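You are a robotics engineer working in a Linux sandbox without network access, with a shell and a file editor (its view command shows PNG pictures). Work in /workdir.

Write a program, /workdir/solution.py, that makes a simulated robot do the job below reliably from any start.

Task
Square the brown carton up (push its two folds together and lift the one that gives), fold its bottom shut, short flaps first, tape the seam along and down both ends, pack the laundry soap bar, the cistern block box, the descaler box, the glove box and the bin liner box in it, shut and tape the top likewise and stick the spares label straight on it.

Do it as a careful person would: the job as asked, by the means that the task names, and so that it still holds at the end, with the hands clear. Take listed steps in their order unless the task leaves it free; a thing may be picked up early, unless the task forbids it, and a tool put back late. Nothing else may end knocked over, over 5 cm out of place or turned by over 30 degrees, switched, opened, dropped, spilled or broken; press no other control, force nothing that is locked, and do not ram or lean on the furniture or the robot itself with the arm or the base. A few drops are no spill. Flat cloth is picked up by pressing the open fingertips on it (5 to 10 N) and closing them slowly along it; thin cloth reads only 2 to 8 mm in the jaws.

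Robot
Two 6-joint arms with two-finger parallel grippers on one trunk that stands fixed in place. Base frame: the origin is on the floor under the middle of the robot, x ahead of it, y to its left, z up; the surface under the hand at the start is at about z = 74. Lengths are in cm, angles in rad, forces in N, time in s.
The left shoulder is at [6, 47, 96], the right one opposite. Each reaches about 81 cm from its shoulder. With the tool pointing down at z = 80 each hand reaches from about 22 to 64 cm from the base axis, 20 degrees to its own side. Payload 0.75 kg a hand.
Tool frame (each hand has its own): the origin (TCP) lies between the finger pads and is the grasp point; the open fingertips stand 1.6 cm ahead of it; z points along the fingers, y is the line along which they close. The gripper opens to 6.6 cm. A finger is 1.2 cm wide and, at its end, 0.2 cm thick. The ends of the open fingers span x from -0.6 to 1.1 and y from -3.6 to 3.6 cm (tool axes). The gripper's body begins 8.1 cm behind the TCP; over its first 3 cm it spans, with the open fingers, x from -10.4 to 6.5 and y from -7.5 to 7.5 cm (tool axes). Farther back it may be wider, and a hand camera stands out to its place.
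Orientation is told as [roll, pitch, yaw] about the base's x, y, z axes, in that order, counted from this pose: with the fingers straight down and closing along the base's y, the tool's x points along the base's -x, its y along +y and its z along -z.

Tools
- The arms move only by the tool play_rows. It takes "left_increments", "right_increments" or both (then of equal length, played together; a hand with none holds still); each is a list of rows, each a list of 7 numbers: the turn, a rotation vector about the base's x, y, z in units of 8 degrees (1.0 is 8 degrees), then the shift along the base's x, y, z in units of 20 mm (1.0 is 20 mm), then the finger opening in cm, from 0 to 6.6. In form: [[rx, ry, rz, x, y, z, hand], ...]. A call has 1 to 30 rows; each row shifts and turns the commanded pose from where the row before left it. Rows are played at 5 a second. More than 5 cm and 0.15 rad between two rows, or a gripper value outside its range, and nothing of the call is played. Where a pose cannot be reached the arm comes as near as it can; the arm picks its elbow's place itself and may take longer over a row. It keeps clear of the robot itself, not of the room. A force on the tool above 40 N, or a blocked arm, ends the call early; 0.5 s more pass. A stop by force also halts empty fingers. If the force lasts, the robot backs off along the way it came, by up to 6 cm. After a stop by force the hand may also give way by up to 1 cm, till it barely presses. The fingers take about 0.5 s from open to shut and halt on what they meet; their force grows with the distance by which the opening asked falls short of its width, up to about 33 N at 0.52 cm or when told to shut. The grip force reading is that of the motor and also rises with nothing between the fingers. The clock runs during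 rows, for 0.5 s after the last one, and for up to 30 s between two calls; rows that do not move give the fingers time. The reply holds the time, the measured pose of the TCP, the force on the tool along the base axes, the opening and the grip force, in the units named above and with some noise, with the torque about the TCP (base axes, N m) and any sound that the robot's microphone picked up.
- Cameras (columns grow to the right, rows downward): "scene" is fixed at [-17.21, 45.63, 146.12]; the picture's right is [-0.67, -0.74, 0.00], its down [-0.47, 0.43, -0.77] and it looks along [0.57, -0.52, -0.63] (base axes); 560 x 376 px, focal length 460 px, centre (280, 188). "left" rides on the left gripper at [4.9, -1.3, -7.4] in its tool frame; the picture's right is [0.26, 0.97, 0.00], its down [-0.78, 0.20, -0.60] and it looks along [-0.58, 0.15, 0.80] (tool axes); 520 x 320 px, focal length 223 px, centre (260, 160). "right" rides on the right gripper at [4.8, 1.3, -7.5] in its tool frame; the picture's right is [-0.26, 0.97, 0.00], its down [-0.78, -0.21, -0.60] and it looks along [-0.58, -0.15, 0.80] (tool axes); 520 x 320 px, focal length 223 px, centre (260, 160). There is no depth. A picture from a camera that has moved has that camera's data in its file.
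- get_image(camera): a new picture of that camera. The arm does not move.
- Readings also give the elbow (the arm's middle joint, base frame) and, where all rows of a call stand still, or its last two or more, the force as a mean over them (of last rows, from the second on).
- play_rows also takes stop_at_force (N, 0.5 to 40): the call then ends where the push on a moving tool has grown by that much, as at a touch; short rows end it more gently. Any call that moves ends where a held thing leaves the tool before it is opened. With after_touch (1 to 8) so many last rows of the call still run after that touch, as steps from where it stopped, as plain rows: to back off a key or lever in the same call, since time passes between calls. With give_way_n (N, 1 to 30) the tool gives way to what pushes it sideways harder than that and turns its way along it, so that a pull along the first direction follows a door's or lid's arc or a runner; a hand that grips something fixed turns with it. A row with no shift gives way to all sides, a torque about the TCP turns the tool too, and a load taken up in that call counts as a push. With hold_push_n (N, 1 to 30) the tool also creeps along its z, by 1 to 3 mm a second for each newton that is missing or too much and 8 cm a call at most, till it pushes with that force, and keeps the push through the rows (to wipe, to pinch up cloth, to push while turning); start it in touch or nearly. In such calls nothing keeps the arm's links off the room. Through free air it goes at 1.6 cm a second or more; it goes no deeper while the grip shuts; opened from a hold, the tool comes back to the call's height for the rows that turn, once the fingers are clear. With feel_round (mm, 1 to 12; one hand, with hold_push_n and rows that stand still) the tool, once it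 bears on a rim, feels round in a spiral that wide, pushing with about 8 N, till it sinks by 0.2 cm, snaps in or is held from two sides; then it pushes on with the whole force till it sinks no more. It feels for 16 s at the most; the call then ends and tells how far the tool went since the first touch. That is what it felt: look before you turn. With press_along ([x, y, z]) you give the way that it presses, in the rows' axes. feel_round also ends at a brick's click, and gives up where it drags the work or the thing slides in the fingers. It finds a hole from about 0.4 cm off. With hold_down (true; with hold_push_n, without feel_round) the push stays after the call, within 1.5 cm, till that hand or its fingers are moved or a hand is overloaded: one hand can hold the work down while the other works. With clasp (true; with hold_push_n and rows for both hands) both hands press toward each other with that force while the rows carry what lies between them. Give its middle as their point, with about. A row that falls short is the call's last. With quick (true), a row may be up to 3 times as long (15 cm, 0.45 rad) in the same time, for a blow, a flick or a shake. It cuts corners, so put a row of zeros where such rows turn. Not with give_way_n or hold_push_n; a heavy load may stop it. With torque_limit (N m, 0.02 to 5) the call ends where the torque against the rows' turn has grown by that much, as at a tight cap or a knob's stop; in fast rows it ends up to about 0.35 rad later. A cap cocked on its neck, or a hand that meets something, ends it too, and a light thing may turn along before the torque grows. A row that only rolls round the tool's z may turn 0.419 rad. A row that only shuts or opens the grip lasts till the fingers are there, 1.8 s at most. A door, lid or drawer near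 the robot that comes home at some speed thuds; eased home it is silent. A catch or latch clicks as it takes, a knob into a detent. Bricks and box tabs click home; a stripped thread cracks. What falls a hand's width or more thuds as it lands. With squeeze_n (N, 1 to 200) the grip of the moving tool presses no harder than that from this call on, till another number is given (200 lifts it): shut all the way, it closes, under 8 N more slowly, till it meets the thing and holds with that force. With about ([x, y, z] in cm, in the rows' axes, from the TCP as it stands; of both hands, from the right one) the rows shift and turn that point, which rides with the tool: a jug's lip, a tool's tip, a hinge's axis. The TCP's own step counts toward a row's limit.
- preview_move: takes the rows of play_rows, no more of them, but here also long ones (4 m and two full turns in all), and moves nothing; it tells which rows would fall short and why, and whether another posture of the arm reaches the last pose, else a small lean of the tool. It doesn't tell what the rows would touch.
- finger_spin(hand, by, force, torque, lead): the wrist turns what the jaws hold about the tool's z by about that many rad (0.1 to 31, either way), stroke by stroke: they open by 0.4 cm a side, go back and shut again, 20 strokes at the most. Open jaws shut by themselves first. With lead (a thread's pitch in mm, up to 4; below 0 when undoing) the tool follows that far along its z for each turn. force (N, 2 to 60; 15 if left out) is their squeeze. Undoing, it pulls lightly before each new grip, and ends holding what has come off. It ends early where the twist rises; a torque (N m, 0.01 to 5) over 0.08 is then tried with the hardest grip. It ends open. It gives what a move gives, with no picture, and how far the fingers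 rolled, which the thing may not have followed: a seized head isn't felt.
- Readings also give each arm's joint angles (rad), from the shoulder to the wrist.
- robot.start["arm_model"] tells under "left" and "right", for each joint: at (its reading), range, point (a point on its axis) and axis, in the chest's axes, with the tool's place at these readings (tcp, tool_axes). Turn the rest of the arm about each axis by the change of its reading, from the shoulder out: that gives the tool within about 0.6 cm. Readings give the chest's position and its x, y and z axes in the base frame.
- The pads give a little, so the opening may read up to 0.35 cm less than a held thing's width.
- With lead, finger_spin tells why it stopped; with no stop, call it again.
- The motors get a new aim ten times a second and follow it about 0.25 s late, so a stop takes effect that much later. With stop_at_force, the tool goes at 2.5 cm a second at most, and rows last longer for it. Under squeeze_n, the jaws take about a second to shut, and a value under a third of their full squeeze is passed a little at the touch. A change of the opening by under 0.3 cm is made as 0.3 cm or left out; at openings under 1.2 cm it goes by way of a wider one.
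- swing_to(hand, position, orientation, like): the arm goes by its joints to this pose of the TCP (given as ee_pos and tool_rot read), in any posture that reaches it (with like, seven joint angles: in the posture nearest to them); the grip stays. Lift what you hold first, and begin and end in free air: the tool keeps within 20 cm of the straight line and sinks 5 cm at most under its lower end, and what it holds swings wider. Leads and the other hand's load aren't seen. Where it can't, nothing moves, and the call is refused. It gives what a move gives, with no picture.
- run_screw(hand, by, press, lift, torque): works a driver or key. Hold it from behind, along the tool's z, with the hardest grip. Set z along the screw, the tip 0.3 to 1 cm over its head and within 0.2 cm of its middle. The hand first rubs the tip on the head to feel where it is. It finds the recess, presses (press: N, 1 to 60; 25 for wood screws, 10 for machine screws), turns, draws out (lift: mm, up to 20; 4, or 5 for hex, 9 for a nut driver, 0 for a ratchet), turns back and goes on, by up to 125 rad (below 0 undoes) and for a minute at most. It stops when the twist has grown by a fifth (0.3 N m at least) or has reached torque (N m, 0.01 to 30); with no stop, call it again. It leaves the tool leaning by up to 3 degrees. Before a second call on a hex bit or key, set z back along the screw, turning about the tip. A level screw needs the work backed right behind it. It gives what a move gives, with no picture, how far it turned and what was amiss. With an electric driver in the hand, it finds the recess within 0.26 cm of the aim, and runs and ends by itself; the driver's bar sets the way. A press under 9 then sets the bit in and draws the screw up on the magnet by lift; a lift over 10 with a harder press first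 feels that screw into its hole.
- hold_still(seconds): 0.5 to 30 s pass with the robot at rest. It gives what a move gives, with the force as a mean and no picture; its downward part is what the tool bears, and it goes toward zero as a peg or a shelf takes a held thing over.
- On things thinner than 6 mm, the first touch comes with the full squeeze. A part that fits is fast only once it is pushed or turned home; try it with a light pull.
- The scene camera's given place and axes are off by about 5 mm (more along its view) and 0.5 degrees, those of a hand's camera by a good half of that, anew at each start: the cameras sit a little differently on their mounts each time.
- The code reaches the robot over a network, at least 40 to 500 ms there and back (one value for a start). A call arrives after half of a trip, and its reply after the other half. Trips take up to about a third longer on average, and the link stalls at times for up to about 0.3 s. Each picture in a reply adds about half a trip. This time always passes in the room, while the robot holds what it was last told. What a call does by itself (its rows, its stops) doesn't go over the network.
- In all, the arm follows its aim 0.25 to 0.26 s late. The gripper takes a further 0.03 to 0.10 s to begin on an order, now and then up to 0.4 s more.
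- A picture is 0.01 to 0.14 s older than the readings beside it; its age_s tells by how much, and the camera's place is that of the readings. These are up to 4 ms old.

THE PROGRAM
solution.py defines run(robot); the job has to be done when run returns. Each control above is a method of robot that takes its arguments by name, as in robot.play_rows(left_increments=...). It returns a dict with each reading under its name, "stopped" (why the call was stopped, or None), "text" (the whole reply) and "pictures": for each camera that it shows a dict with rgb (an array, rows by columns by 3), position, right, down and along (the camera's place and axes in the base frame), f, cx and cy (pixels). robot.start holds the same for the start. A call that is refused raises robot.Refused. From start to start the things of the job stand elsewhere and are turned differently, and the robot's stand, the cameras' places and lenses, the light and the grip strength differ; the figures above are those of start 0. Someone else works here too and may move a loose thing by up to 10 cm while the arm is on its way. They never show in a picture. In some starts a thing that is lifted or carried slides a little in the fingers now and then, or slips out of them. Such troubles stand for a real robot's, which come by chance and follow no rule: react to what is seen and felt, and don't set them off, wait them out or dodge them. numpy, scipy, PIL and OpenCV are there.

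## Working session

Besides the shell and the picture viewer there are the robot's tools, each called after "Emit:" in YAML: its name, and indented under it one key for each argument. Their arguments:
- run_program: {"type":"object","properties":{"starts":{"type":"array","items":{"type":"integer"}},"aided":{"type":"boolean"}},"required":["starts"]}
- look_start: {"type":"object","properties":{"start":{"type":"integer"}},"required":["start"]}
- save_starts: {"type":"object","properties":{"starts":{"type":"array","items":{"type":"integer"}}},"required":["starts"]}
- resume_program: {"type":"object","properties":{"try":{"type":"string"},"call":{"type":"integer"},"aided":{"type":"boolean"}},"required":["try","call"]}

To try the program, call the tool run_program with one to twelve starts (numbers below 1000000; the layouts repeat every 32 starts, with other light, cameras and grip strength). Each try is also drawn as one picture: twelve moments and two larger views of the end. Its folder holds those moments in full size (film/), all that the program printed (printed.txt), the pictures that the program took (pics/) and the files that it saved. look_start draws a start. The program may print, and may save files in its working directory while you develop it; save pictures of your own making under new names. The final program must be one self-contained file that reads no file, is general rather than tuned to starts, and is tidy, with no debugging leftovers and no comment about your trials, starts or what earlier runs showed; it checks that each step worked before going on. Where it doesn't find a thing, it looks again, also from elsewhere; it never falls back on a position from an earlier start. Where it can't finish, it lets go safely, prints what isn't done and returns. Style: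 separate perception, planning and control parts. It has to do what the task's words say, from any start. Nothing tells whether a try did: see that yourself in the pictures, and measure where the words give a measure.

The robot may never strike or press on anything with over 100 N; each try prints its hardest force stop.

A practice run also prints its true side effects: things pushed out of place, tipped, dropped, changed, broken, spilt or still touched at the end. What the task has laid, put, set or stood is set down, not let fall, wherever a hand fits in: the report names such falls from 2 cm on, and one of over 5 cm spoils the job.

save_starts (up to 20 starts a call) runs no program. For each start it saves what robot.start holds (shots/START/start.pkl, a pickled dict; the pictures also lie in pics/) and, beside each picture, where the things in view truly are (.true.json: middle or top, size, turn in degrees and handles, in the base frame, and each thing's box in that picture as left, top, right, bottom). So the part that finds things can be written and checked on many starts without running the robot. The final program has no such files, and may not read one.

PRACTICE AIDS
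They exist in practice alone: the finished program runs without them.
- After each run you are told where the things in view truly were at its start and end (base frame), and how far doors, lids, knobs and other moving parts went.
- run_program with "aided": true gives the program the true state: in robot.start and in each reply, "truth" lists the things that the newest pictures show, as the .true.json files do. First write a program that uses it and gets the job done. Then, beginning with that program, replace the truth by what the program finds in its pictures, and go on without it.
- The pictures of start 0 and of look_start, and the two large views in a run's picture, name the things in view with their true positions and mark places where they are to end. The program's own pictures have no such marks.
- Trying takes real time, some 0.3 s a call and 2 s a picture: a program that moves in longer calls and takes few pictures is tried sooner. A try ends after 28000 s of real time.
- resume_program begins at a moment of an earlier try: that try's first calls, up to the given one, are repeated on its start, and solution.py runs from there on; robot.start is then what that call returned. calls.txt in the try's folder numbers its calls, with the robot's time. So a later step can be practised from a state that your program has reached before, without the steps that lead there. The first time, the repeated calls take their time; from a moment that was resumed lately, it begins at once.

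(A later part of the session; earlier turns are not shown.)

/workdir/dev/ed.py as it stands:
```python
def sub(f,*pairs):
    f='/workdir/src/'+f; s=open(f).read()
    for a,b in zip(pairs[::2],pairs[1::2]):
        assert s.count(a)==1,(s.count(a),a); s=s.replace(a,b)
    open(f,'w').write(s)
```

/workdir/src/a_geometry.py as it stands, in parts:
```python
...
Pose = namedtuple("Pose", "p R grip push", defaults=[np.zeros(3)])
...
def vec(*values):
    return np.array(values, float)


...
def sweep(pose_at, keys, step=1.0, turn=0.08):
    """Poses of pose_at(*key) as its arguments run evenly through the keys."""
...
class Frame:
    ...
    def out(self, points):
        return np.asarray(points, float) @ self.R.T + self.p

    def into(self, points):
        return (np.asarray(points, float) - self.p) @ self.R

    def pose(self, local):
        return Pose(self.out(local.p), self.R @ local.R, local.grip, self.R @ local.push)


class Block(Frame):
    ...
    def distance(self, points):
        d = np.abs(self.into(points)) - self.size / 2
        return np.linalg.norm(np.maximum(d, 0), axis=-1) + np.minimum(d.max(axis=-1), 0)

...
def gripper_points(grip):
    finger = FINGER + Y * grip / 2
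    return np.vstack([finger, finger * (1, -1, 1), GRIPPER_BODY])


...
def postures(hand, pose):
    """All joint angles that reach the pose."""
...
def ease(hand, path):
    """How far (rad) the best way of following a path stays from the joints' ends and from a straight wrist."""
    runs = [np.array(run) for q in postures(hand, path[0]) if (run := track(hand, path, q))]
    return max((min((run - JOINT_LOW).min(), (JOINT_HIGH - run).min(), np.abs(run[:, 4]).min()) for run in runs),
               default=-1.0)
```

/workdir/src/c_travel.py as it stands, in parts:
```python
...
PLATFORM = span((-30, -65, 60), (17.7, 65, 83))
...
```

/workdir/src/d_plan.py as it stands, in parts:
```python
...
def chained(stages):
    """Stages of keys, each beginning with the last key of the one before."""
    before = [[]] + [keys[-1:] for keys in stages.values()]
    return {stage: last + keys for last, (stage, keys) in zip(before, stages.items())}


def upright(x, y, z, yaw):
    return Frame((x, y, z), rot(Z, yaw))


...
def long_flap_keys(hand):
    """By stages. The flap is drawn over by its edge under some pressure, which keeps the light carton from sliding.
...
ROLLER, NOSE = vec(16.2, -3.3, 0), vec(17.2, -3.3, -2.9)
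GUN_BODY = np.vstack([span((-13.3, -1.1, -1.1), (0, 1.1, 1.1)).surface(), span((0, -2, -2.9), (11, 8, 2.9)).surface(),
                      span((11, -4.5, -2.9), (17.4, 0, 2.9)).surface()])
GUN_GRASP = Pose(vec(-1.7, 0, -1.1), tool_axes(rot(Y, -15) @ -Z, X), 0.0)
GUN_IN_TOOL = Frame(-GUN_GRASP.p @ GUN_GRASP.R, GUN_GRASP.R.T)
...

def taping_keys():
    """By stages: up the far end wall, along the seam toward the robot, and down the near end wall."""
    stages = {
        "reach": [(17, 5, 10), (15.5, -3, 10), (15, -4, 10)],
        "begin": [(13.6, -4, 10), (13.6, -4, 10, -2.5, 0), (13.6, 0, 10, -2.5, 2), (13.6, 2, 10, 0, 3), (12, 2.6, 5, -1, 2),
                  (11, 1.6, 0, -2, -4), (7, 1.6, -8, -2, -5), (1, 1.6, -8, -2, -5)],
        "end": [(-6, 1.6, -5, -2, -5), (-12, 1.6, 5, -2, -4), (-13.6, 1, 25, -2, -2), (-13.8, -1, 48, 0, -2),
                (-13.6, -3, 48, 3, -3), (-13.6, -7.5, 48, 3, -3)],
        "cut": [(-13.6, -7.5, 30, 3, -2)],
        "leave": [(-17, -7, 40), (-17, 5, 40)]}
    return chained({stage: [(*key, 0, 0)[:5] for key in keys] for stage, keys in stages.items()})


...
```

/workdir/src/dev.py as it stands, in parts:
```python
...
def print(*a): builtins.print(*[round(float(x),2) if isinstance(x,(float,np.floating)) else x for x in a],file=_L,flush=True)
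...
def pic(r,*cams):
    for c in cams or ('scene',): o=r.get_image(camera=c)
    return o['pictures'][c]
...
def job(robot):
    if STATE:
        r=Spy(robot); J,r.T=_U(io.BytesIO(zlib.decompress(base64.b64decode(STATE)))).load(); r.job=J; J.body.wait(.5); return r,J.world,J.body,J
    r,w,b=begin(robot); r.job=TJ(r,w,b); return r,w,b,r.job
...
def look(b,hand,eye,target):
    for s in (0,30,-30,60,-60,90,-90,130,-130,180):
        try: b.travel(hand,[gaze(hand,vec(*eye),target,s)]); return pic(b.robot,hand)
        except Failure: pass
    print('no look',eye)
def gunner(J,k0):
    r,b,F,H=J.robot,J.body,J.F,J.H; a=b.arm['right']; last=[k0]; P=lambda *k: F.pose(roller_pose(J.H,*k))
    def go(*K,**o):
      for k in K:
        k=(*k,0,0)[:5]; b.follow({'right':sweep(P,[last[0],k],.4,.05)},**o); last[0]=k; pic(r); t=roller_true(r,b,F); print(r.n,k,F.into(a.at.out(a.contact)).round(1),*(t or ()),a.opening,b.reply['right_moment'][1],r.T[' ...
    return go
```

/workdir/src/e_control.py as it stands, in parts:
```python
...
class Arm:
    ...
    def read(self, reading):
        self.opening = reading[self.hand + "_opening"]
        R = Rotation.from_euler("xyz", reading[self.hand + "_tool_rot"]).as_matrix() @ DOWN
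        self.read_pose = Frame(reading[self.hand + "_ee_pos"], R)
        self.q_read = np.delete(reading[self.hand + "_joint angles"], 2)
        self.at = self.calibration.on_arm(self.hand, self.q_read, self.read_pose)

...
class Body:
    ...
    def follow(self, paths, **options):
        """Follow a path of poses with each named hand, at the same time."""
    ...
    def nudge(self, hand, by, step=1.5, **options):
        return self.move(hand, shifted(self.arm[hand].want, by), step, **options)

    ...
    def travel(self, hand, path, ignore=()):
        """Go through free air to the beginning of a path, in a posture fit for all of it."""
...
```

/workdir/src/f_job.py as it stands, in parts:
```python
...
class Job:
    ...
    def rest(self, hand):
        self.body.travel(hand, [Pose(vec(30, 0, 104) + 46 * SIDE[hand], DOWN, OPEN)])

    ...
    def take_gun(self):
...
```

```bash
cd /workdir && cat src/dev.py; cat dev/b; cat dev/S.py; ls dev
```

```text
# ---- dev ----
import builtins, pickle, time, sys
np.set_printoptions(precision=2,suppress=True,linewidth=200)
_L=open('log.txt','w')
def print(*a): builtins.print(*[round(float(x),2) if isinstance(x,(float,np.floating)) else x for x in a],file=_L,flush=True)
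_S=open('replies.pkl','wb')
import io,base64,zlib
class _P(pickle.Pickler):
    def persistent_id(s,o):
        if isinstance(o,type) and o.__module__==Frame.__module__: return o.__name__
        if isinstance(o,Spy): return '_spy'
class _U(pickle.Unpickler):
    def persistent_load(s,n): return globals()[n]
_K=open('states.pkl','wb')
class Spy:
    def __init__(s,r):
        global _spy; _spy=s; s.r=r; s.start=r.start; s.Refused=r.Refused; s.T={}; s.n=FROM; s.job=None; s.note(r.start)
    def save(s):
        f=io.BytesIO(); _P(f).dump((s.job,s.T)); pickle.dump((s.n,zlib.compress(f.getvalue(),1)),_K); _K.flush()
    def note(s,o):
        s.new={t['name']:t for t in o.get('truth') or []}; s.T.update(s.new)
        pickle.dump({k:v for k,v in o.items() if k!='pictures'},_S); _S.flush()
    def __getattr__(s,k):
        def f(**kw):
            o=getattr(s.r,k)(**kw); s.note(o); s.n+=1; s.save()
            if k!='get_image':
                e=[l[:260] for l in o['text'].split('\n') if l and not l.startswith(('left_','right_','chest','clock','left joints','right joints','stops so'))]
                if e: print('  !',s.n,e)
            return o
        return f
def cs(r,tag=''):
    T=r.new; c=T.get('brown carton',{})
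    print(f'  C{r.n}',tag,c.get('centre'),c.get('yaw'),c.get('tilt'),' '.join(''.join(w[0] for w in n.split()[2:4])+f"={t['now']:.0f}" for n,t in sorted(T.items(),key=lambda a:a[0].split()[3:]+a[0].split()) if 'now' in t and abs(t['now'])>2.5 and 'right wall' not in n))
def st(b,tag=''):
    cs(b.robot,f"{tag} "+' '.join(f"{h[0]}{b.arm[h].give.round(1)}" for h in HANDS))
def pic(r,*cams):
    for c in cams or ('scene',): o=r.get_image(camera=c)
    return o['pictures'][c]
def stand(r):
    T=r.T; w=lambda n: T.get('brown carton'+n)
    th=[90+(r.new['brown carton'+k]['now']-90)*s for k,s in((' left wall',1),(' right wall',1),(' back wall',-1)) if 'brown carton'+k in r.new][0]
    t=w(''); sg=1 if t['centre'][2]>84 else -1; e2=rot(Z,t['yaw']+sg*th)@X
    return Frame(vec(*t['centre'][:2],t['centre'][2]+5.1)+8.7*e2,rot(Z,wrap(t['yaw'],180))),sg*(th-90)
class TW:
    table=74
    def __init__(s,r): s.r=r; s.carton=None
    def obstacles(s,ignore=()):
        o=[Block(t['centre'],rot(Z,t['yaw']),t['size']) for n,t in s.r.T.items() if 'tilt' in t and 'carton' not in n and n not in ignore]
        if s.carton is not None and 'carton' not in ignore: o.append(s.carton)
        return o
def begin(robot):
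    C=Calibration(); C.offset={'right':np.radians([-.99,-.12,.15,3.49,-.5,-.76]),'left':np.radians([-1.54,-.11,-.39,4.38,2.31,-3.63])}; C.foot={'right':vec(-.09,-.36,.03),'left':vec(.37,.17,-.05)}
    r=Spy(robot); w=TW(r); b=Body(r,w,C); pic(r); return r,w,b
def gun_true(r,b):
    """gun frame in the tool frame, from truth"""
    g=r.new['red tape gun']; T=b.arm['right'].at; h=T.into(g['handles'][0]); d=T.into(g['centre'])-h
    a=np.degrees(np.arctan2(d[2],d[0])); Rg=rot(Y,-a)@(rot(Z,180)@DOWN).T; F=Frame(h+Rg@vec(7.25,0,0),Rg); print('  G',F.out(ROLLER)-GUN_IN_TOOL.out(ROLLER),a,d[1])
    return F
def gun_lying(r):
    g=r.T['red tape gun']; R=rot(Z,g['yaw']); return Frame(g['handles'][0]+R@vec(7.25,0,0),R)
def roller_true(r,b,F):
    g=r.new.get('red tape gun')
    if not g: return None
    w=b.arm['right'].at.R[:,2]*-1; h=vec(*g['handles'][0]); d=unit(g['centre']-h); w=unit(w-d*(w@d)); u=rot(w,-10.3)@d; v=np.cross(w,u)
    ul=F.R.T@u; return F.into(h+23.45*u-3.3*v).round(1),round(float(np.degrees(np.arctan2(ul[0],-ul[2]))))
class TJ(Job):
    def note(s,tag=''): pic(s.robot); st(s.body,str(tag)+(corners(s.robot,s.body) if s.world.carton is None else ''))
    def find_flat(s):
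        t=s.robot.T['brown carton']; R=rot(Z,t['yaw']); return Frame(vec(*t['centre'][:2],74)+8.5*R[:,0],R)
    def find_gun(s):
        s.body.travel('right',[Pose(vec(36,-55,94),DOWN,6.6)]); pic(s.robot,'right'); return gun_lying(s.robot)
    def find_tube(s):
        pic(s.robot); F,sh=stand(s.robot); F.shear=sh; up=F.p[2]>90; F.p[2]=93 if up else 85
        s.world.carton=Block(vec(*F.p[:2],74+(F.p[2]+8.5-74)/2),F.R,(25+17*abs(sind(sh)),17.8,F.p[2]+8.5-74)); print('  tube',F.p,F.yaw,sh); return F
def job(robot):
    if STATE:
        r=Spy(robot); J,r.T=_U(io.BytesIO(zlib.decompress(base64.b64decode(STATE)))).load(); r.job=J; J.body.wait(.5); return r,J.world,J.body,J
    r,w,b=begin(robot); r.job=TJ(r,w,b); return r,w,b,r.job
def corners(r,b):
    g=lambda n:(lambda t:None if t is None else vec(*t['centre']))(r.new.get('brown carton'+n))
    F,K,L,R=g(''),g(' back wall'),g(' left wall'),g(' right wall')
    M=(F+K)/2 if F is not None and K is not None else (L+R)/2 if L is not None and R is not None else None
    if M is None or (F is None and K is None) or (L is None and R is None): return ''
    A=(F if F is not None else 2*M-K)+(L if L is not None else 2*M-R)-M
    return f" A{(b.arm['left'].at.into(A)-1.6*Z).round(1)} C{(b.arm['right'].at.into(2*M-A)-1.6*Z).round(1)}"
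def look(b,hand,eye,target):
    for s in (0,30,-30,60,-60,90,-90,130,-130,180):
        try: b.travel(hand,[gaze(hand,vec(*eye),target,s)]); return pic(b.robot,hand)
        except Failure: pass
    print('no look',eye)
def gunner(J,k0):
    r,b,F,H=J.robot,J.body,J.F,J.H; a=b.arm['right']; last=[k0]; P=lambda *k: F.pose(roller_pose(J.H,*k))
    def go(*K,**o):
      for k in K:
        k=(*k,0,0)[:5]; b.follow({'right':sweep(P,[last[0],k],.4,.05)},**o); last[0]=k; pic(r); t=roller_true(r,b,F); print(r.n,k,F.into(a.at.out(a.contact)).round(1),*(t or ()),a.opening,b.reply['right_moment'][1],r.T['brown carton back wall']['centre'])
    return go
#!/bin/bash
# b [k] [RUN CALL]
rm -f /workdir/v/a.png
cd /workdir; if [ "$1" = k ]; then shift; else cat > src/exp.py; fi
python3 - $1 $2 > /tmp/state.py <<'P'
import sys,glob,pickle,base64
st=None; n=int(sys.argv[2]) if len(sys.argv)>2 else 0
if n:
    try:
        f=open(sorted(glob.glob(f'runs/{sys.argv[1]}*'))[0]+'/states.pkl','rb')
        while st is None:
            k,s=pickle.load(f)
            if k==n: st=base64.b64encode(s).decode()
    except (OSError,EOFError): print('no state',file=sys.stderr)
print(f'\nFROM={n}; STATE={st!r}')
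P
cat src/[a-f]*_*.py /tmp/state.py src/dev.py src/exp.py src/devend.py > solution.py
import glob,pickle,time,sys,json,os
exec(''.join(open(f).read() for f in sorted(glob.glob('/workdir/src/[a-f]_*.py'))))
np.set_printoptions(precision=2,suppress=True,linewidth=200)
def things(n):
    T={}
    for c in ('left','right','scene'): T.update({t['name']:t for t in json.load(open(f'/workdir/shots/{n}/pics/000_{c}.true.json'))['things']})
    return T
def flat_of(n):
    t=things(n)['brown carton inside']; R=rot(Z,t['yaw']); return Frame(vec(*t['top'][:2],74)+R@vec(8.5,4.8,0),R)
def replies(run):
    f=open(sorted(glob.glob(f'/workdir/runs/{run}*'))[-1]+'/replies.pkl','rb'); Rs=[]
    try:
        while 1: Rs.append({**(Rs[-1] if Rs else {}),**pickle.load(f)})
    except EOFError: return Rs
def cal10():
    C=Calibration(); C.offset={'right':np.radians([-.99,-.12,.15,3.49,-.5,-.76]),'left':np.radians([-1.54,-.11,-.39,4.38,2.31,-3.63])}; C.foot={'right':vec(-.09,-.36,.03),'left':vec(.37,.17,-.05)}; return C
S.py
armfit.py
b
batest.py
calfit.py
calfit2.py
camerr.py
clear.py
dry
ed.py
l
mont.py
rect.py
v
z
```

```bash
cd /workdir && cat src/b_perception.py; cat dev/batest.py; cat dev/v dev/z dev/l dev/dry; cat src/devend.py src/exp.py
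```

```text
# ======================================================================
# Perception: cameras
# ======================================================================

class View(Frame):
    """A picture, with its camera's place and axes (right, down, along)."""

    def __init__(self, name, picture, q):
        axes = np.column_stack([picture["right"], picture["down"], picture["along"]])
        super().__init__(picture["position"], Rotation.from_matrix(axes).as_matrix())
        self.name, self.q, self.given = name, q, Frame(self.p, self.R)
        self.rgb, self.f = np.asarray(picture["rgb"], np.uint8), picture["f"]
        self.centre = vec(picture["cx"], picture["cy"]) - 0.5

    def project(self, points):
        local = self.into(points)
        return local[..., :2] / np.maximum(local[..., 2:], 0.1) * self.f + self.centre

    def rays(self, pixels):
        flat = (np.asarray(pixels, float) - self.centre) / self.f
        return np.concatenate([flat, np.ones_like(flat[..., :1])], -1) @ self.R.T

    def at_height(self, pixels, z):
        rays = self.rays(pixels)
        return self.p + rays * (z - self.p[2]) / np.minimum(rays[..., 2:], -0.02)


class Calibration:
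    """How the arms and cameras differ from their readings.

    For each camera: the shift and turn of its mount; for those on an arm also the
    shift of the arm's foot and the offsets of its joints.
    """

    SPREAD = np.array([
        *[[0.2, 0.2, 0.4] + [0.004] * 3 + [0.4, 0.4, 0.08] + [0.015, 0.005, 0.008, 0.05, 0.025, 0.045]] * 2,
        [0.4, 0.4, 0.7] + [0.007] * 3 + [0.0] * 9])

    def __init__(self, values=None):
        table = np.zeros(self.SPREAD.shape)
        if values is not None:
            table[self.SPREAD > 0] = values * self.SPREAD[self.SPREAD > 0]
        rows = dict(zip((*HANDS, "scene"), table))
        self.mount = {name: Frame(row[:3], from_rotvec(row[3:6])) for name, row in rows.items()}
        self.foot = {hand: rows[hand][6:9] for hand in HANDS}
        self.offset = {hand: rows[hand][9:] for hand in HANDS}

    def on_arm(self, hand, q, frame):
        """Where a frame that rides on the tool truly is, at these joint readings."""
        read, true = Frame(*forward(hand, q)[:2]), Frame(*forward(hand, q + self.offset[hand])[:2])
        return Frame(true.out(read.into(frame.p)) + self.foot[hand], true.R @ read.R.T @ frame.R)

    def camera(self, view):
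        frame = self.on_arm(view.name, view.q, view.given) if view.name in HANDS else view.given
        return Frame(frame.out(self.mount[view.name].p), frame.R @ self.mount[view.name].R)

    def correct(self, view):
        frame = self.camera(view)
        view.p, view.R = frame.p, frame.R
        return view


def finger_mask(views):
    """The part of a hand camera's pictures that stays dark whatever it looks at."""
    brightest = np.percentile([cv2.blur(view.rgb.max(2), (3, 3)) for view in views], 90, axis=0)
    return ndimage.binary_dilation(brightest < 0.5 * np.percentile(brightest, 75), iterations=4)


def features(view, hidden):
    gray = cv2.resize(cv2.cvtColor(view.rgb, cv2.COLOR_RGB2GRAY), None, fx=2, fy=2, interpolation=cv2.INTER_CUBIC)
    free = None if hidden is None else np.kron(~hidden, np.ones((2, 2))).astype(np.uint8)
    keys, words = cv2.SIFT_create(1500, contrastThreshold=0.025, enable_precise_upscale=True).detectAndCompute(gray, free)
    if not keys:
        return np.zeros((0, 2)), np.zeros((0, 128))
    return (np.array([k.pt for k in keys]) - 0.5) / 2, np.sqrt(words / words.sum(1, keepdims=True))


def match(a, b, found_a, found_b, slack):
    """Pairs of features that look alike and whose rays nearly meet ahead of both cameras."""
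    ra, rb = (r / np.linalg.norm(r, axis=1, keepdims=True) for r in (a.rays(found_a[0]), b.rays(found_b[0])))
    if min(len(ra), len(rb)) < 2:
        return []
    base = unit(b.p - a.p)
    na, nb = np.cross(base, ra), np.cross(base, rb)
    scale = np.hypot(np.linalg.norm(na, axis=1)[:, None], np.linalg.norm(nb, axis=1))
    meets = (np.abs(na @ rb.T) < slack * scale) & (na @ nb.T > 0) & ((ra @ base)[:, None] - rb @ base > -slack)
    unlike = np.sqrt(np.maximum(2 - 2 * found_a[1] @ found_b[1].T, 0))
    unlike[~meets] = 0.62
    best, second = unlike.argmin(1), np.partition(unlike, 1, axis=1)[:, 1]
    return [(i, j) for i, j in enumerate(best)
            if unlike[i, j] < min(0.45, 0.8 * second[i]) and unlike[:, j].argmin() == i]


class Tracks:
    """Spots that are seen in several views."""

    def __init__(self, views, found, slack, chained):
        self.views = views
        pixels = np.vstack([f[0] for f in found])
        owner = np.concatenate([np.full(len(f[0]), k) for k, f in enumerate(found)])
        first = np.searchsorted(owner, range(len(views)))
        pairs = np.array([(first[a] + i, first[b] + j) for a in range(len(views)) for b in range(a)
                          if np.linalg.norm(views[a].p - views[b].p) > 2
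                          for i, j in match(views[a], views[b], found[a], found[b], slack)], int).reshape(-1, 2)
        members, self.track = pairs.ravel(), np.arange(pairs.size) // 2
        if chained:
            links = sparse.coo_matrix((np.ones(len(pairs)), pairs.T), shape=(len(owner),) * 2)
            members = np.unique(pairs)
            self.track = np.unique(csgraph.connected_components(links)[1][members], return_inverse=True)[1]
        self.owner, self.pixels = owner[members], pixels[members]
        self.focal = np.array([view.f for view in views])[self.owner]
        self.flat = (self.pixels - np.array([view.centre for view in views])[self.owner]) / self.focal[:, None]
        self.range = np.full(len(members), 40.0)
        self.sum = sparse.csr_matrix((np.ones(len(members)), (self.track, np.arange(len(members)))))

    def errors(self, cameras):
        """By how many pixels each sighting misses the place where its track's rays meet."""
        p, R = np.array([c.p for c in cameras])[self.owner], np.array([c.R for c in cameras])[self.owner]
        normals = R[:, :, :2] - R[:, :, 2:] * self.flat[:, None, :]
        weighted = normals @ normals.transpose(0, 2, 1) / self.range[:, None, None] ** 2
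        left = (self.sum @ weighted.reshape(-1, 9)).reshape(-1, 3, 3) + 1e-12 * np.eye(3)
        self.points = np.linalg.solve(left, (self.sum @ np.einsum("nij,nj->ni", weighted, p))[..., None])[..., 0]
        local = np.einsum("ni,nij->nj", self.points[self.track] - p, R)
        self.depth = np.maximum(local[:, 2], 5.0)
        return (local[:, :2] / self.depth[:, None] - self.flat) * self.focal[:, None]

    def misses(self, cameras):
        """For each sighting, the error of its whole track; endless for spots too near or too far."""
        self.errors(cameras)
        self.range = self.depth
        squares = (self.errors(cameras) ** 2).sum(1) + 1e9 * ((self.depth < 12) | (self.depth > 400))
        return np.sqrt(self.sum @ squares / (np.bincount(self.track) - 1))[self.track]


def calibrate(views, hidden):
    """The calibration under which the views agree best, and how many sightings each camera has in it."""
    found = [features(view, hidden.get(view.name)) for view in views]
    values = np.zeros(np.count_nonzero(Calibration.SPREAD))

    def cameras(v):
        calibration = Calibration(v)
        return [calibration.camera(view) for view in views]

    for slack, chained, tolerances in ((0.11, False, (16, 10, 6, 4, 2.5, 1.5)), (0.012, False, (1.5, 1)),
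                                       (0.005, True, (1.5, 1, 1, 0.8, 0.8))):
        tracks = Tracks([Calibration(values).correct(view) for view in views], found, slack, chained)
        for tolerance in tolerances:
            miss = tracks.misses(cameras(values))
            scale = (1 / (1 + (miss / tolerance) ** 2) / tolerance)[:, None]
            values = gauss_newton(lambda v: np.r_[(tracks.errors(cameras(v)) * scale).ravel(), v], values)
    good = np.array([view.name for view in views])[tracks.owner[miss < 1]]
    return Calibration(values), {hand: np.sum(good == hand) for hand in HANDS}, tracks, miss
exec(open('/workdir/dev/S.py').read())
for s in (10,3,17):
    D,T=pickle.load(open(f'/workdir/runs/{sys.argv[1]}_start{s}/views.pkl','rb')); V=[View(n,p,q) for n,q,p in D]
    t=time.time(); hid={h:finger_mask([v for v in V if v.name==h]) for h in HANDS}
    C,n,tr,miss=calibrate(V,hid); print(s,n,'t',round(time.time()-t,1),'median miss',np.median(miss),np.bincount(tr.owner[miss<1]))
    for h in HANDS: print(' ',h,np.degrees(C.offset[h]),C.foot[h],C.mount[h].p,np.degrees(to_rotvec(C.mount[h].R)))
    print('  scene',C.mount['scene'].p,np.degrees(to_rotvec(C.mount['scene'].R)))
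    ref={(10,'right'):([-.99,-.12,.15,3.49,-.5,0],[-.09,-.36,.03]),(3,'right'):([.79,-.1,.48,-2.92,1.22,0],[.64,.35,.13]),(3,'left'):([-.32,-.16,.43,1.09,.7,0],[.44,.11,.03])}
    for (k,h),(o,f) in ref.items():
        if k==s:
            Q=[q for P in [Pose(vec(35,-5,80),DOWN,0),Pose(vec(30,-5,100),tool_axes(-SIDE[h],Z),0),Pose(vec(45,0,78)+40*SIDE[h],DOWN,0)] for q in postures(h,P)[:1]]
            print('  err',h,*[forward(h,q+C.offset[h])[0]+C.foot[h]-forward(h,q+np.radians(o))[0]-f for q in Q])
#!/usr/bin/env python3
"""v [cols] [scale] [slice] : montage of the pictures of the newest run (hand pictures turned upright)"""
import sys,glob,os,json
sys.path.insert(0,'/workdir/dev')
from mont import mont
from PIL import Image
run=os.environ.get('RUN')
run=sorted(glob.glob(f'/workdir/runs/{run}*'))[-1] if run else max(glob.glob('/workdir/runs/*'),key=lambda d:int(os.path.basename(d).split('_')[0]))
f=sorted([x for x in glob.glob(run+'/pics/*.png') if '/000_' not in x],key=lambda x:int(os.path.basename(x).split('_')[0]))
cols=int(sys.argv[1]) if len(sys.argv)>1 else 3; sc=float(sys.argv[2]) if len(sys.argv)>2 else 1
if len(sys.argv)>3:
    a=sys.argv[3]
    if ':' in a: f=eval('f['+a+']')
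    elif a.isalpha(): f=[x for x in f if a in os.path.basename(x)]
    elif '-' in a: lo,hi=map(int,a.split('-')); f=[x for x in f if lo<=int(os.path.basename(x).split('_')[0])<=hi]
    else: f=[x for x in f if int(os.path.basename(x).split('_')[0]) in eval('['+a+']')]
ims=[]
for x in f:
    i=Image.open(x).convert('RGB')
    j=x[:-4]+'.json'
    if os.path.exists(j) and json.load(open(j))['down'][2]>0: i=i.rotate(180)
    ims.append(i)
print(run,len(f))
mont(ims,'/workdir/v/a.png',cols,sc,[os.path.basename(x) for x in f])
#!/usr/bin/env python3
"""z cols scale x y z r [sel]: crops of the newest run's pictures round a 3D point"""
import sys,glob,os,json,numpy as np
sys.path.insert(0,'/workdir/dev')
from mont import mont
from PIL import Image
run=os.environ.get('RUN'); run=sorted(glob.glob(f'/workdir/runs/{run}*'))[-1] if run else max(glob.glob('/workdir/runs/*'),key=lambda d:int(os.path.basename(d).split('_')[0]))
f=sorted([x for x in glob.glob(run+'/pics/*scene.png')],key=lambda x:int(os.path.basename(x).split('_')[0])); f=eval('f['+(sys.argv[7] if len(sys.argv)>7 else '1:')+']')
cols,size=int(sys.argv[1]),int(sys.argv[2]); P=np.array(sys.argv[3:6],float); r=float(sys.argv[6]); ims=[]
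for x in f:
    j=json.load(open(x[:-4]+'.json')); q=np.array([j['right'],j['down'],j['along']])@(P-j['position']); u=q[:2]/q[2]*j['f']+[j['cx'],j['cy']]; h=r/q[2]*j['f']
    ims.append(Image.open(x).convert('RGB').crop((u[0]-h,u[1]-h*.8,u[0]+h,u[1]+h*.8)).resize((size,int(size*.8)),Image.BICUBIC))
mont(ims,'/workdir/v/a.png',cols,1,[os.path.basename(x) for x in f])
#!/bin/bash
d=$(ls -d /workdir/runs/* | sort -V | tail -1); echo $d $(tail -1 $d/calls.txt); cut -c1-${1:-200} $d/log.txt
#!/usr/bin/env python3
"""dry RUN K : run solution.py on an ideal robot from the K-th reply of that run (-1 = last), truth frozen"""
import sys,os,glob,pickle,runpy,numpy as np
from scipy.spatial.transform import Rotation as Ro
f=open(sorted(glob.glob(f'/workdir/runs/{sys.argv[1]}*'))[-1]+'/replies.pkl','rb'); Rs=[]
try:
    while 1: Rs.append(pickle.load(f))
except EOFError: pass
k=int(sys.argv[2]); Rs=Rs[:k+1] if k>=0 else Rs; o={}; T={}
for x in Rs: o.update(x); T.update({t['name']:t for t in x.get('truth') or []})
o['truth']=list(T.values()); o['text']=''; o['stopped']=None
os.makedirs('/tmp/dry',exist_ok=True); os.chdir('/tmp/dry'); S=runpy.run_path('/workdir/solution.py')
class R:
    start=dict(o); Refused=RuntimeError
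    def play_rows(s,**kw):
        for h in('left','right'):
            for r in kw.get(h+'_increments',[]):
                r=np.array(r); M=Ro.from_rotvec(np.radians(r[:3]*8))*Ro.from_euler('xyz',o[h+'_tool_rot']); o[h+'_tool_rot']=M.as_euler('xyz'); o[h+'_ee_pos']=o[h+'_ee_pos']+2*r[3:6]; o[h+'_opening']=r[6]
                Q=S['postures'](h,S['Pose'](o[h+'_ee_pos'],M.as_matrix()@S['DOWN'],0)); q=np.delete(o[h+'_joint angles'],2)
                if Q: o[h+'_joint angles']=np.insert(min(Q,key=lambda n:abs(n-q).sum()),2,0)
        return dict(o)
    def get_image(s,camera): return dict(truth=o['truth'],pictures={camera:None})
    def swing_to(s,hand,position,orientation,like):
        o[hand+'_ee_pos']=np.array(position); o[hand+'_tool_rot']=orientation; o[hand+'_joint angles']=like; return dict(o)
    def hold_still(s,**k): return dict(o)
S['run'](R()); print(open('log.txt').read()[-int(sys.argv[3]) if len(sys.argv)>3 else -600:])

_run=run
def run(robot):
    import traceback
    try: _run(robot)
    except Exception as e: print('EXC',repr(e),[(f.name,f.lineno) for f in traceback.extract_tb(e.__traceback__)[1:]])
def run(robot):
    global GUN_IN_TOOL
    r,w,b,J=job(robot); R,L='right','left'; a=b.arm[R]; F=J.F; ig=['red tape gun']
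    for phi,z,u in ((0,.1,-2),(0,-.6,-2),(20,-.3,-1.7),(40,-.2,-1.7)):
        G=Pose(vec(u,0,z),tool_axes(rot(Y,-phi)@-Z,X),0.); H=GUN_IN_TOOL=Frame(-G.p@G.R,G.R.T)
        g=J.find_gun(); print(phi,z,g.p,g.yaw); up=gun_raising(g,H)
        b.travel(R,[shifted(up[0],8*Z,5)]+up); b.move(R,shifted(up[0],0,5)); b.grip(R,0); b.follow({R:up}); b.nudge(R,8*Z); a.load=H.out(GUN_BODY); a.contact=H.out(ROLLER)
        st_=[a.q]+gun_swing(); drv=lambda s:b.drive(R,[q for u,v in zip(s,s[1:]) for q in joint_steps(R,u,v)],0); drv(st_)
        P=lambda *k:F.pose(roller_pose(H,*k))
        b.travel(R,sweep(P,[(17,5,5),(15,-8,5),(0,2,0),(-13.6,-4,60)]),ignore=ig); b.move(R,P(15.5,-9,3),free=True); b.move(R,P(15,-8,3),free=True); o=[]
        for f in (2,3,4,5,6,7):
            b.move(R,P(13.5,-8,3,-f,0)); b.wait(1); o.append(f"{f}:{F.into(a.at.out(a.contact))[0]:.1f}/{a.opening}/{b.reply['right_moment'][1]}")
        print('  ',*o); b.move(R,P(15.5,-8,3)); b.move(R,P(17,5,5)); pic(r,R); gun_true(r,b)
        b.travel(R,[Pose(*forward(R,st_[-1])[:2],0)],ignore=ig); drv([a.q]+st_[1::-1]); b.move(R,shifted(up[-1],3*Z),free=True); b.follow({R:up[::-1]}); b.grip(R,5); a.load=None; b.nudge(R,8*Z)
    g=J.find_gun(); print(g.p,g.yaw)
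```

View /workdir/start0/pics/000_scene.png

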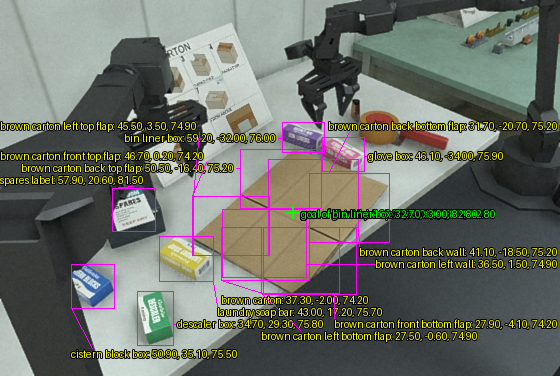

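```bash
cd /workdir && ls runs | tail -22 | tr '\n' ' '; ls runs/070*/; cut -c1-170 runs/070*/log.txt | head -70
```

```text
050_start10 051_start10 052_start10 053_start10 054_start10 055_start10 056_start10 057_start10 058_start10 059_start10 060_start10 061_start10 062_start10 063_start10 064_start10 065_start10 066_start10 067_start10 068_start10 069_start10 070_start10 071_start10 calls.txt
film
film.png
log.txt
pics
printed.txt
replies.pkl
solution.py
states.pkl
  G [ 0.13  0.02 -0.54] 12.3 -1.8
146 (15.5, -3, 0, 0, 0) [15.5 -0.2 -3.2] [15.6 -1.  -3.2] 0 2.17 -0.04 [34.3, -15.2, 87.9]
148 (15, -4, 0, 0, 0) [14.9 -0.1 -4.7] [15.2 -0.9 -4.7] 0 2.17 0.11 [34.3, -15.2, 87.9]
150 (13.5, -4.3, -3, 0, 0) [13.5  0.  -4.6] [13.8 -0.9 -4.6] -2 2.17 -0.02 [34.3, -15.2, 87.9]
  ! 151 ['heard: rip']
152 (13.5, -4.3, -3, -6, 0) [11.8  1.1 -4.5] [13.6  0.1 -4.8] 2 2.28 -0.95 [34.3, -15.1, 87.9]
  ! 153 ['heard: rip']
154 (13.5, -2.5, -3, -6, 1) [11.4  1.  -2.6] [13.6  0.  -3.1] 3 2.32 -0.82 [34.3, -15.1, 87.9]
  ! 155 ['heard: rip']
156 (13.5, -0.3, -3, -6, 1) [11.4  1.1 -0.4] [13.5  0.  -0.9] 2 2.32 -0.72 [34.3, -15.1, 87.9]
158 (13.5, 0, -3, -1, 1) [12.9  0.3 -0. ] [13.4  0.3 -0.4] -2 2.2 -0.01 [34.3, -15.1, 87.9]
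160 (13.5, 2, 0, 0, 3) [13.5  0.2  2.2] [13.7  0.3  2. ] 0 2.17 0.24 [34.3, -15.1, 87.9]
162 (12, 2.6, 0, -1, 2) [11.4  0.7  2.8] [11.8  0.7  2.5] 0 2.17 0.04 [34.3, -15.1, 87.9]
  ! 163 ['heard: rip']
164 (11.5, 1.6, 0, 0, -6) [11.4  0.4  1.9] [11.4  0.5  1.7] 0 2.17 0.39 [34.3, -15.1, 87.9]
  ! 165 ['heard: rip']
166 (7, 1.6, -8, -1, -6) [6.9 0.2 1.9] [6.9 0.2 1.6] -8 2.17 0.17 [34.3, -15.1, 87.9]
  ! 167 ['heard: rip, rip, rip']
168 (1, 1.6, -8, -1, -6) [0.8 0.1 1.8] [0.8 0.  1.6] -8 2.17 0.3 [34.3, -15.1, 87.9]
  C170  l[-0.1 -0.1 -0.3] r[-0.4  0.3  0.2] None None None bb=90 fb=90 rb=90 bw=92
  ! 171 ['heard: rip, rip, rip, rip']
172 (-6, 1.6, -5, -1, -6) [-6.4  0.1  1.8] [-6.4  0.2  1.6] -5 2.17 0.27 [34.2, -15.1, 87.9]
  ! 173 ['heard: rip']
174 (-11.2, 1.6, 5, -1, -6) [-11.8   0.1   1.8] [-11.7   0.1   1.6] 5 2.17 0.24 [34.2, -15.1, 87.9]
176 (-11.2, 1.6, 20, 0, -2) [-11.4   0.1   2.1] [-11.3   0.2   1.9] 20 2.17 0.15 [34.2, -15.1, 87.9]
179 (-11.5, 1.6, 58, 0, -1) [-12.1   0.2   2. ] [-11.9   0.3   1.9] 57 2.17 0.26 [34.2, -15.1, 87.9]
181 (-13.2, 1.1, 58, 0, -1) [-13.7   0.1   1.6] [-13.5   0.1   1.5] 57 2.17 0.26 [34.2, -15.1, 87.9]
  ! 182 ['heard: rip']
183 (-13.5, 0, 58, 2, -1) [-13.5   0.3   1.2] [-13.2   0.3   1.2] 59 2.17 0.44 [34.3, -15.1, 87.9]
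185 (-13.5, -0.5, 60, 7, -1) [-10.2  -0.8   1.6] [-9.9 -0.7  1.6] 64 2.17 0.35 [34.3, -15.1, 87.9]
  ! 186 ['heard: rip']
187 (-13.5, -2.5, 60, 7, -1) [-9.5 -0.6  1.4] [-9.1 -0.9  1.7] 69 2.17 -0.44 [34.3, -15.1, 87.9]
189 (-13.5, -4.5, 60, 7, -1) [-9.3 -0.4  0.3] [-8.5 -0.8  1.6] 76 2.24 -0.84 [34.3, -15.1, 87.9]
  ! 190 ['heard: rip']
191 (-17, -5, 55, 0, 0) [-17.4   0.2  -3.8] [-17.7  -0.4  -4.5] 52 2.24 0.3 [34.3, -15.1, 87.9]
  ! 193 ['heard: snap']
194 (-18, 8, 40, 0, 0) [-18.1   0.4   9. ] [-18.6  -0.4   8.4] 38 2.24 0.2 [34.3, -15.1, 87.9]
  G [ 0.44 -0.2  -0.51] 12.41 -1.32
```

```bash
cd /workdir && PYTHONPATH=dev python3 - <<'E'
from ed import sub
s=open('src/d_plan.py').read()
a=s.index('def taping_keys'); b=s.index('# ======================================================================\n# Planning: places to look')
s=s[:a]+'''def taping_keys(lean):
    """By stages: up the far end wall, along the seam toward the robot, and down the near end wall at `lean`.

    The roller clears each corner unloaded, because it would climb back over the edge under the push.
    """
    stages = {
        "reach": [(17, 5, 10), (15.5, -3, 3), (14.8, -4.3, 3)],
        "far end": [(13.5, -4.3, 0), (13.5, -4.3, 0, -6, 0), (13.5, -2.5, 0, -6, 1), (13.5, -0.3, 0, -6, 1)],
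        "far half": [(13.5, 0, 0, -1, 1), (13.5, 2, 0, 0, 3), (12, 2.6, 0, -1, 2), (11.5, 1.6, 0, 0, -6),
                     (7, 1.6, -8, -1, -6), (1, 1.6, -8, -1, -6)],
        "near half": [(-6, 1.6, -5, -1, -6), (-11.2, 1.6, 5, -1, -6), (-11.2, 1.6, 20, 0, -2), (-11.5, 1.6, lean, 0, -1),
                      (-14.3, 1.2, lean), (-14.3, -1.3, lean, 0, -1)],
        "near end": [(-13.5, -1.3, lean, 0, -1), (-13.5, -1.3, lean, 6, -1), (-13.5, -4.5, lean, 6, -1)],
        "cut": [(-13.5, -4.5, lean), (-16.5, -3.5, lean), (-18, 9, 40), (-16, 14, 20)]}
    return chained({stage: [(*key, 0, 0)[:5] for key in keys] for stage, keys in stages.items()})


'''+s[b:]
s=s.replace('GUN_GRASP = Pose(vec(-1.7, 0, -1.1)','GUN_GRASP = Pose(vec(-1.7, 0, -0.5)')
open('src/d_plan.py','w').write(s)
E
dev/b 062 127 <<'E'
def run(robot):
    r,w,b,J=job(robot); R,L='right','left'; a=b.arm[R]; F=J.F; ig=['red tape gun']; H=J.H=GUN_IN_TOOL
    J.take_gun(); a.contact=H.out(ROLLER); K=taping_keys(78)
    P=lambda *st:[F.pose(p) for p in sweep(partial(roller_pose,H),[k for s in st for k in K[s]],.4,.05)]
    b.travel(R,P(*K),ignore=ig); b.follow({R:P('reach')},free=True)
    go=gunner(J,K['reach'][-1])
    go(*K['far end'][1:]); b.follow({R:P('far half')})
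    b.follow({L:[F.pose(p) for p in sweep(partial(long_flap_pose,L),long_flap_keys(L)['aside'])]})
    go(*K['near half'][:1]) if 0 else None
    go=gunner(J,K['far half'][-1])
    for s in('near half','near end','cut'): go(*K[s][1:])
    b.nudge(L,7*Z+3*Y); J.rest(L); pic(r)
    look(b,L,(55,8,100),F.out((12,0,-2))); look(b,L,(16,12,101),F.out((-12,0,-2)))
E
```

```text
(no output)
```

Emit:
resume_program:
  try: "062_start10"
  call: 127
  aided: true

```text
start 10: the program ran to its end; ended at 300 s after 15 calls; force stops 0; side effects: sp carton back bottom is still touched; sp gun is still touched; sp carton front bottom is still touched; picture: runs/072_start10/film.png
truly, at the start (base frame, cm): brown carton middle [38.3, -12.6, 74.2], turned -81.0 degrees; laundry soap bar middle [36.8, 33.6, 75.7], turned 66.0 degrees; brown carton inside top [33.6, -13.3, 82.8], turned -81.0 degrees; cistern block box middle [28.8, 13.2, 75.5], turned -10.0 degrees; descaler box middle [25.2, 26.7, 75.8], turned -92.0 degrees; glove box middle [28.2, -46.0, 75.9], turned 1.0 degrees; bin liner box middle [47.2, -48.7, 76.0], turned 1.0 degrees; spares label middle [44.1, 13.5, 81.5], turned -108.0 degrees; brown carton back bottom flap middle [31.3, -30.8, 75.2], turned to 0.0 degrees (shut 90.0, open 0.0); brown carton back wall middle [40.9, -29.3, 75.2], turned to 178.0 degrees (shut 90.0, open 0.0); brown carton front bottom flap middle [28.7, -14.0, 74.2], turned to 0.0 degrees (shut 90.0, open 0.0); brown carton left bottom flap middle [28.6, -10.5, 74.9], turned to 0.0 degrees (shut 90.0, open 0.0); brown carton left wall middle [37.7, -9.1, 74.9], turned to 2.0 degrees (shut 90.0, open 0.0); brown carton back top flap middle [50.4, -27.9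, 75.2], turned to 0.0 degrees (shut 90.0, open 0.0); brown carton front top flap middle [47.8, -11.1, 74.2], turned to 0.0 degrees (shut 90.0, open 0.0); brown carton left top flap middle [46.9, -7.7, 74.9], turned to 0.0 degrees (shut 90.0, open 0.0)
truly, at the end (base frame, cm): laundry soap bar middle [36.8, 33.6, 75.7], turned 66.0 degrees; brown carton inside top [35.0, -6.6, 92.6], turned 179.0 degrees; cistern block box middle [28.8, 13.2, 75.5], turned -10.0 degrees; descaler box middle [25.2, 26.7, 75.8], turned -92.0 degrees; glove box middle [28.2, -46.0, 75.9], turned 1.0 degrees; bin liner box middle [47.2, -48.7, 76.0], turned 1.0 degrees; spares label middle [44.0, 13.8, 81.5], turned -110.0 degrees; brown carton right bottom flap middle [26.9, -6.6, 92.8], turned to 90.0 degrees (shut 90.0, open 0.0); red tape gun middle [45.5, -25.2, 108.5], turned 63.0 degrees; brown carton back bottom flap middle [34.3, -10.9, 93.2], turned to 90.3 degrees (shut 90.0, open 0.0); brown carton right wall middle [22.5, -6.4, 87.9], turned to 87.9 degrees (shut 90.0, open 0.0); brown carton front bottom flap middle [35.1, -2.2, 93.3], turned to 89.5 degrees (shut 90.0, open 0.0); brown carton back wall middle [34.3, -15.2, 87.9], turned to 92.1 degrees (shut 90.0, open 0.0); brown carton left bottom flap middle [42.6, -6.6, 92.8], turned to 90.0 degrees (shut 90.0, open 0.0); brown carton right top flap middle [22.5, -6.3, 78.7], turned to 0.1 degrees (shut 90.0, open 0.0); brown carton back top flap middle [34.3, -15.2, 78.3], turned to 0.0 degrees (shut 90.0, open 0.0)
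truly, parts that move: brown carton back bottom flap turns from 90 (shut) to 0 (open) degrees: 0 at the start, 0 to 90.3 on the way, 90.3 at the end; brown carton back wall turns from 90 (shut) to 0 (open) degrees: 178 at the start, 92.1 to 178 on the way, 92.1 at the end; brown carton front bottom flap turns from 90 (shut) to 0 (open) degrees: 0 at the start, 0 to 89.5 on the way, 89.5 at the end; brown carton left bottom flap turns from 90 (shut) to 0 (open) degrees: 0 at the start, 0 to 90 on the way, 90 at the end; brown carton left wall turns from 90 (shut) to 0 (open) degrees: 2 at the start, 2 to 2 on the way, 2 at the end; brown carton back top flap turns from 90 (shut) to 0 (open) degrees: 0 at the start, -0.1 to 0 on the way, 0 at the end; brown carton front top flap turns from 90 (shut) to 0 (open) degrees: 0 at the start, 0 to 0 on the way, 0 at the end; brown carton left top flap turns from 90 (shut) to 0 (open) degrees: 0 at the start, 0 to 0 on the way, 0 at the end
```

```bash
cd /workdir && dev/l 150; dev/v 3 1 -3:
```

```text
/workdir/runs/072_start10 142 300.3 s play_rows
EXC Failure('the right arm finds no way to where it has to go') [('run', 1110), ('travel', 865)]
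/workdir/runs/072_start10 1
```

```bash
cd /workdir && cat > /tmp/t.py <<'E'
exec(open('/workdir/dev/S.py').read())
H=GUN_IN_TOOL
def info(F,lean):
    K=taping_keys(lean); path=[F.pose(p) for p in sweep(partial(roller_pose,H),sum(K.values(),[]),2,.15)]
    e=ease('right',path)
    c=min(PLATFORM.distance(np.vstack([gripper_points(2.2),H.out(GUN_BODY)])@p.R.T+p.p).min() for p in path)
    bad=[(F.into(p.p).round(0)) for p in path if not postures('right',p)]
    return e,c,bad[:1]
for lean in (56,62,68,74,78,84):
    print(lean,info(upright(34.73,-6.59,93,-1),lean))
for z in (93,84.8):
  for yaw in (-15,-8,0,8):
    print('z',z,'yaw',yaw)
    for x in (34,38,42,46):
        print('  ',x,*[f"{y}:"+str(max([(l,round(float(i[0]),2)) for l in (56,62,68,74,80) if (i:=info(upright(x,y,z,yaw),l))[0]>0.03 and i[1]>.5],default='-')) for y in (0,-4,-8,-12,-16)])
E
python3 /tmp/t.py
```

```text
56 (-1.0, np.float64(4.900800542548048), [])
62 (-1.0, np.float64(4.974188663184126), [])
68 (-1.0, np.float64(5.068841734087341), [])
74 (-1.0, np.float64(5.125778379008069), [])
78 (-1.0, np.float64(4.9692744602207926), [])
84 (-1.0, np.float64(3.1418499584752766), [])
z 93 yaw -15
   34 0:- -4:- -8:- -12:- -16:(80, 0.07)
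   38 0:- -4:- -8:- -12:- -16:-
   42 0:- -4:- -8:- -12:- -16:-
   46 0:- -4:- -8:- -12:- -16:-
z 93 yaw -8
   34 0:- -4:- -8:- -12:- -16:-
   38 0:- -4:- -8:- -12:- -16:-
   42 0:- -4:- -8:- -12:- -16:-
   46 0:- -4:- -8:- -12:- -16:-
z 93 yaw 0
   34 0:- -4:- -8:- -12:- -16:-
   38 0:- -4:- -8:- -12:- -16:-
   42 0:- -4:- -8:- -12:- -16:(56, 0.14)
   46 0:- -4:- -8:- -12:- -16:-
z 93 yaw 8
   34 0:- -4:- -8:- -12:- -16:-
   38 0:- -4:- -8:- -12:- -16:-
   42 0:- -4:- -8:- -12:- -16:-
   46 0:- -4:- -8:- -12:- -16:-
z 84.8 yaw -15
   34 0:- -4:- -8:- -12:- -16:-
   38 0:- -4:- -8:- -12:- -16:-
   42 0:- -4:- -8:- -12:- -16:-
   46 0:- -4:- -8:- -12:- -16:-
z 84.8 yaw -8
   34 0:- -4:- -8:- -12:- -16:-
   38 0:- -4:- -8:- -12:- -16:-
   42 0:- -4:- -8:- -12:- -16:-
   46 0:- -4:- -8:(62, 0.17) -12:(62, 0.2) -16:(62, 0.22)
z 84.8 yaw 0
   34 0:- -4:- -8:- -12:- -16:-
   38 0:- -4:- -8:- -12:- -16:-
   42 0:- -4:- -8:(62, 0.24) -12:(62, 0.2) -16:(62, 0.07)
   46 0:- -4:- -8:- -12:- -16:-
z 84.8 yaw 8
   34 0:- -4:- -8:- -12:- -16:-
   38 0:- -4:- -8:- -12:- -16:-
   42 0:- -4:- -8:- -12:- -16:-
   46 0:- -4:- -8:- -12:- -16:-
```

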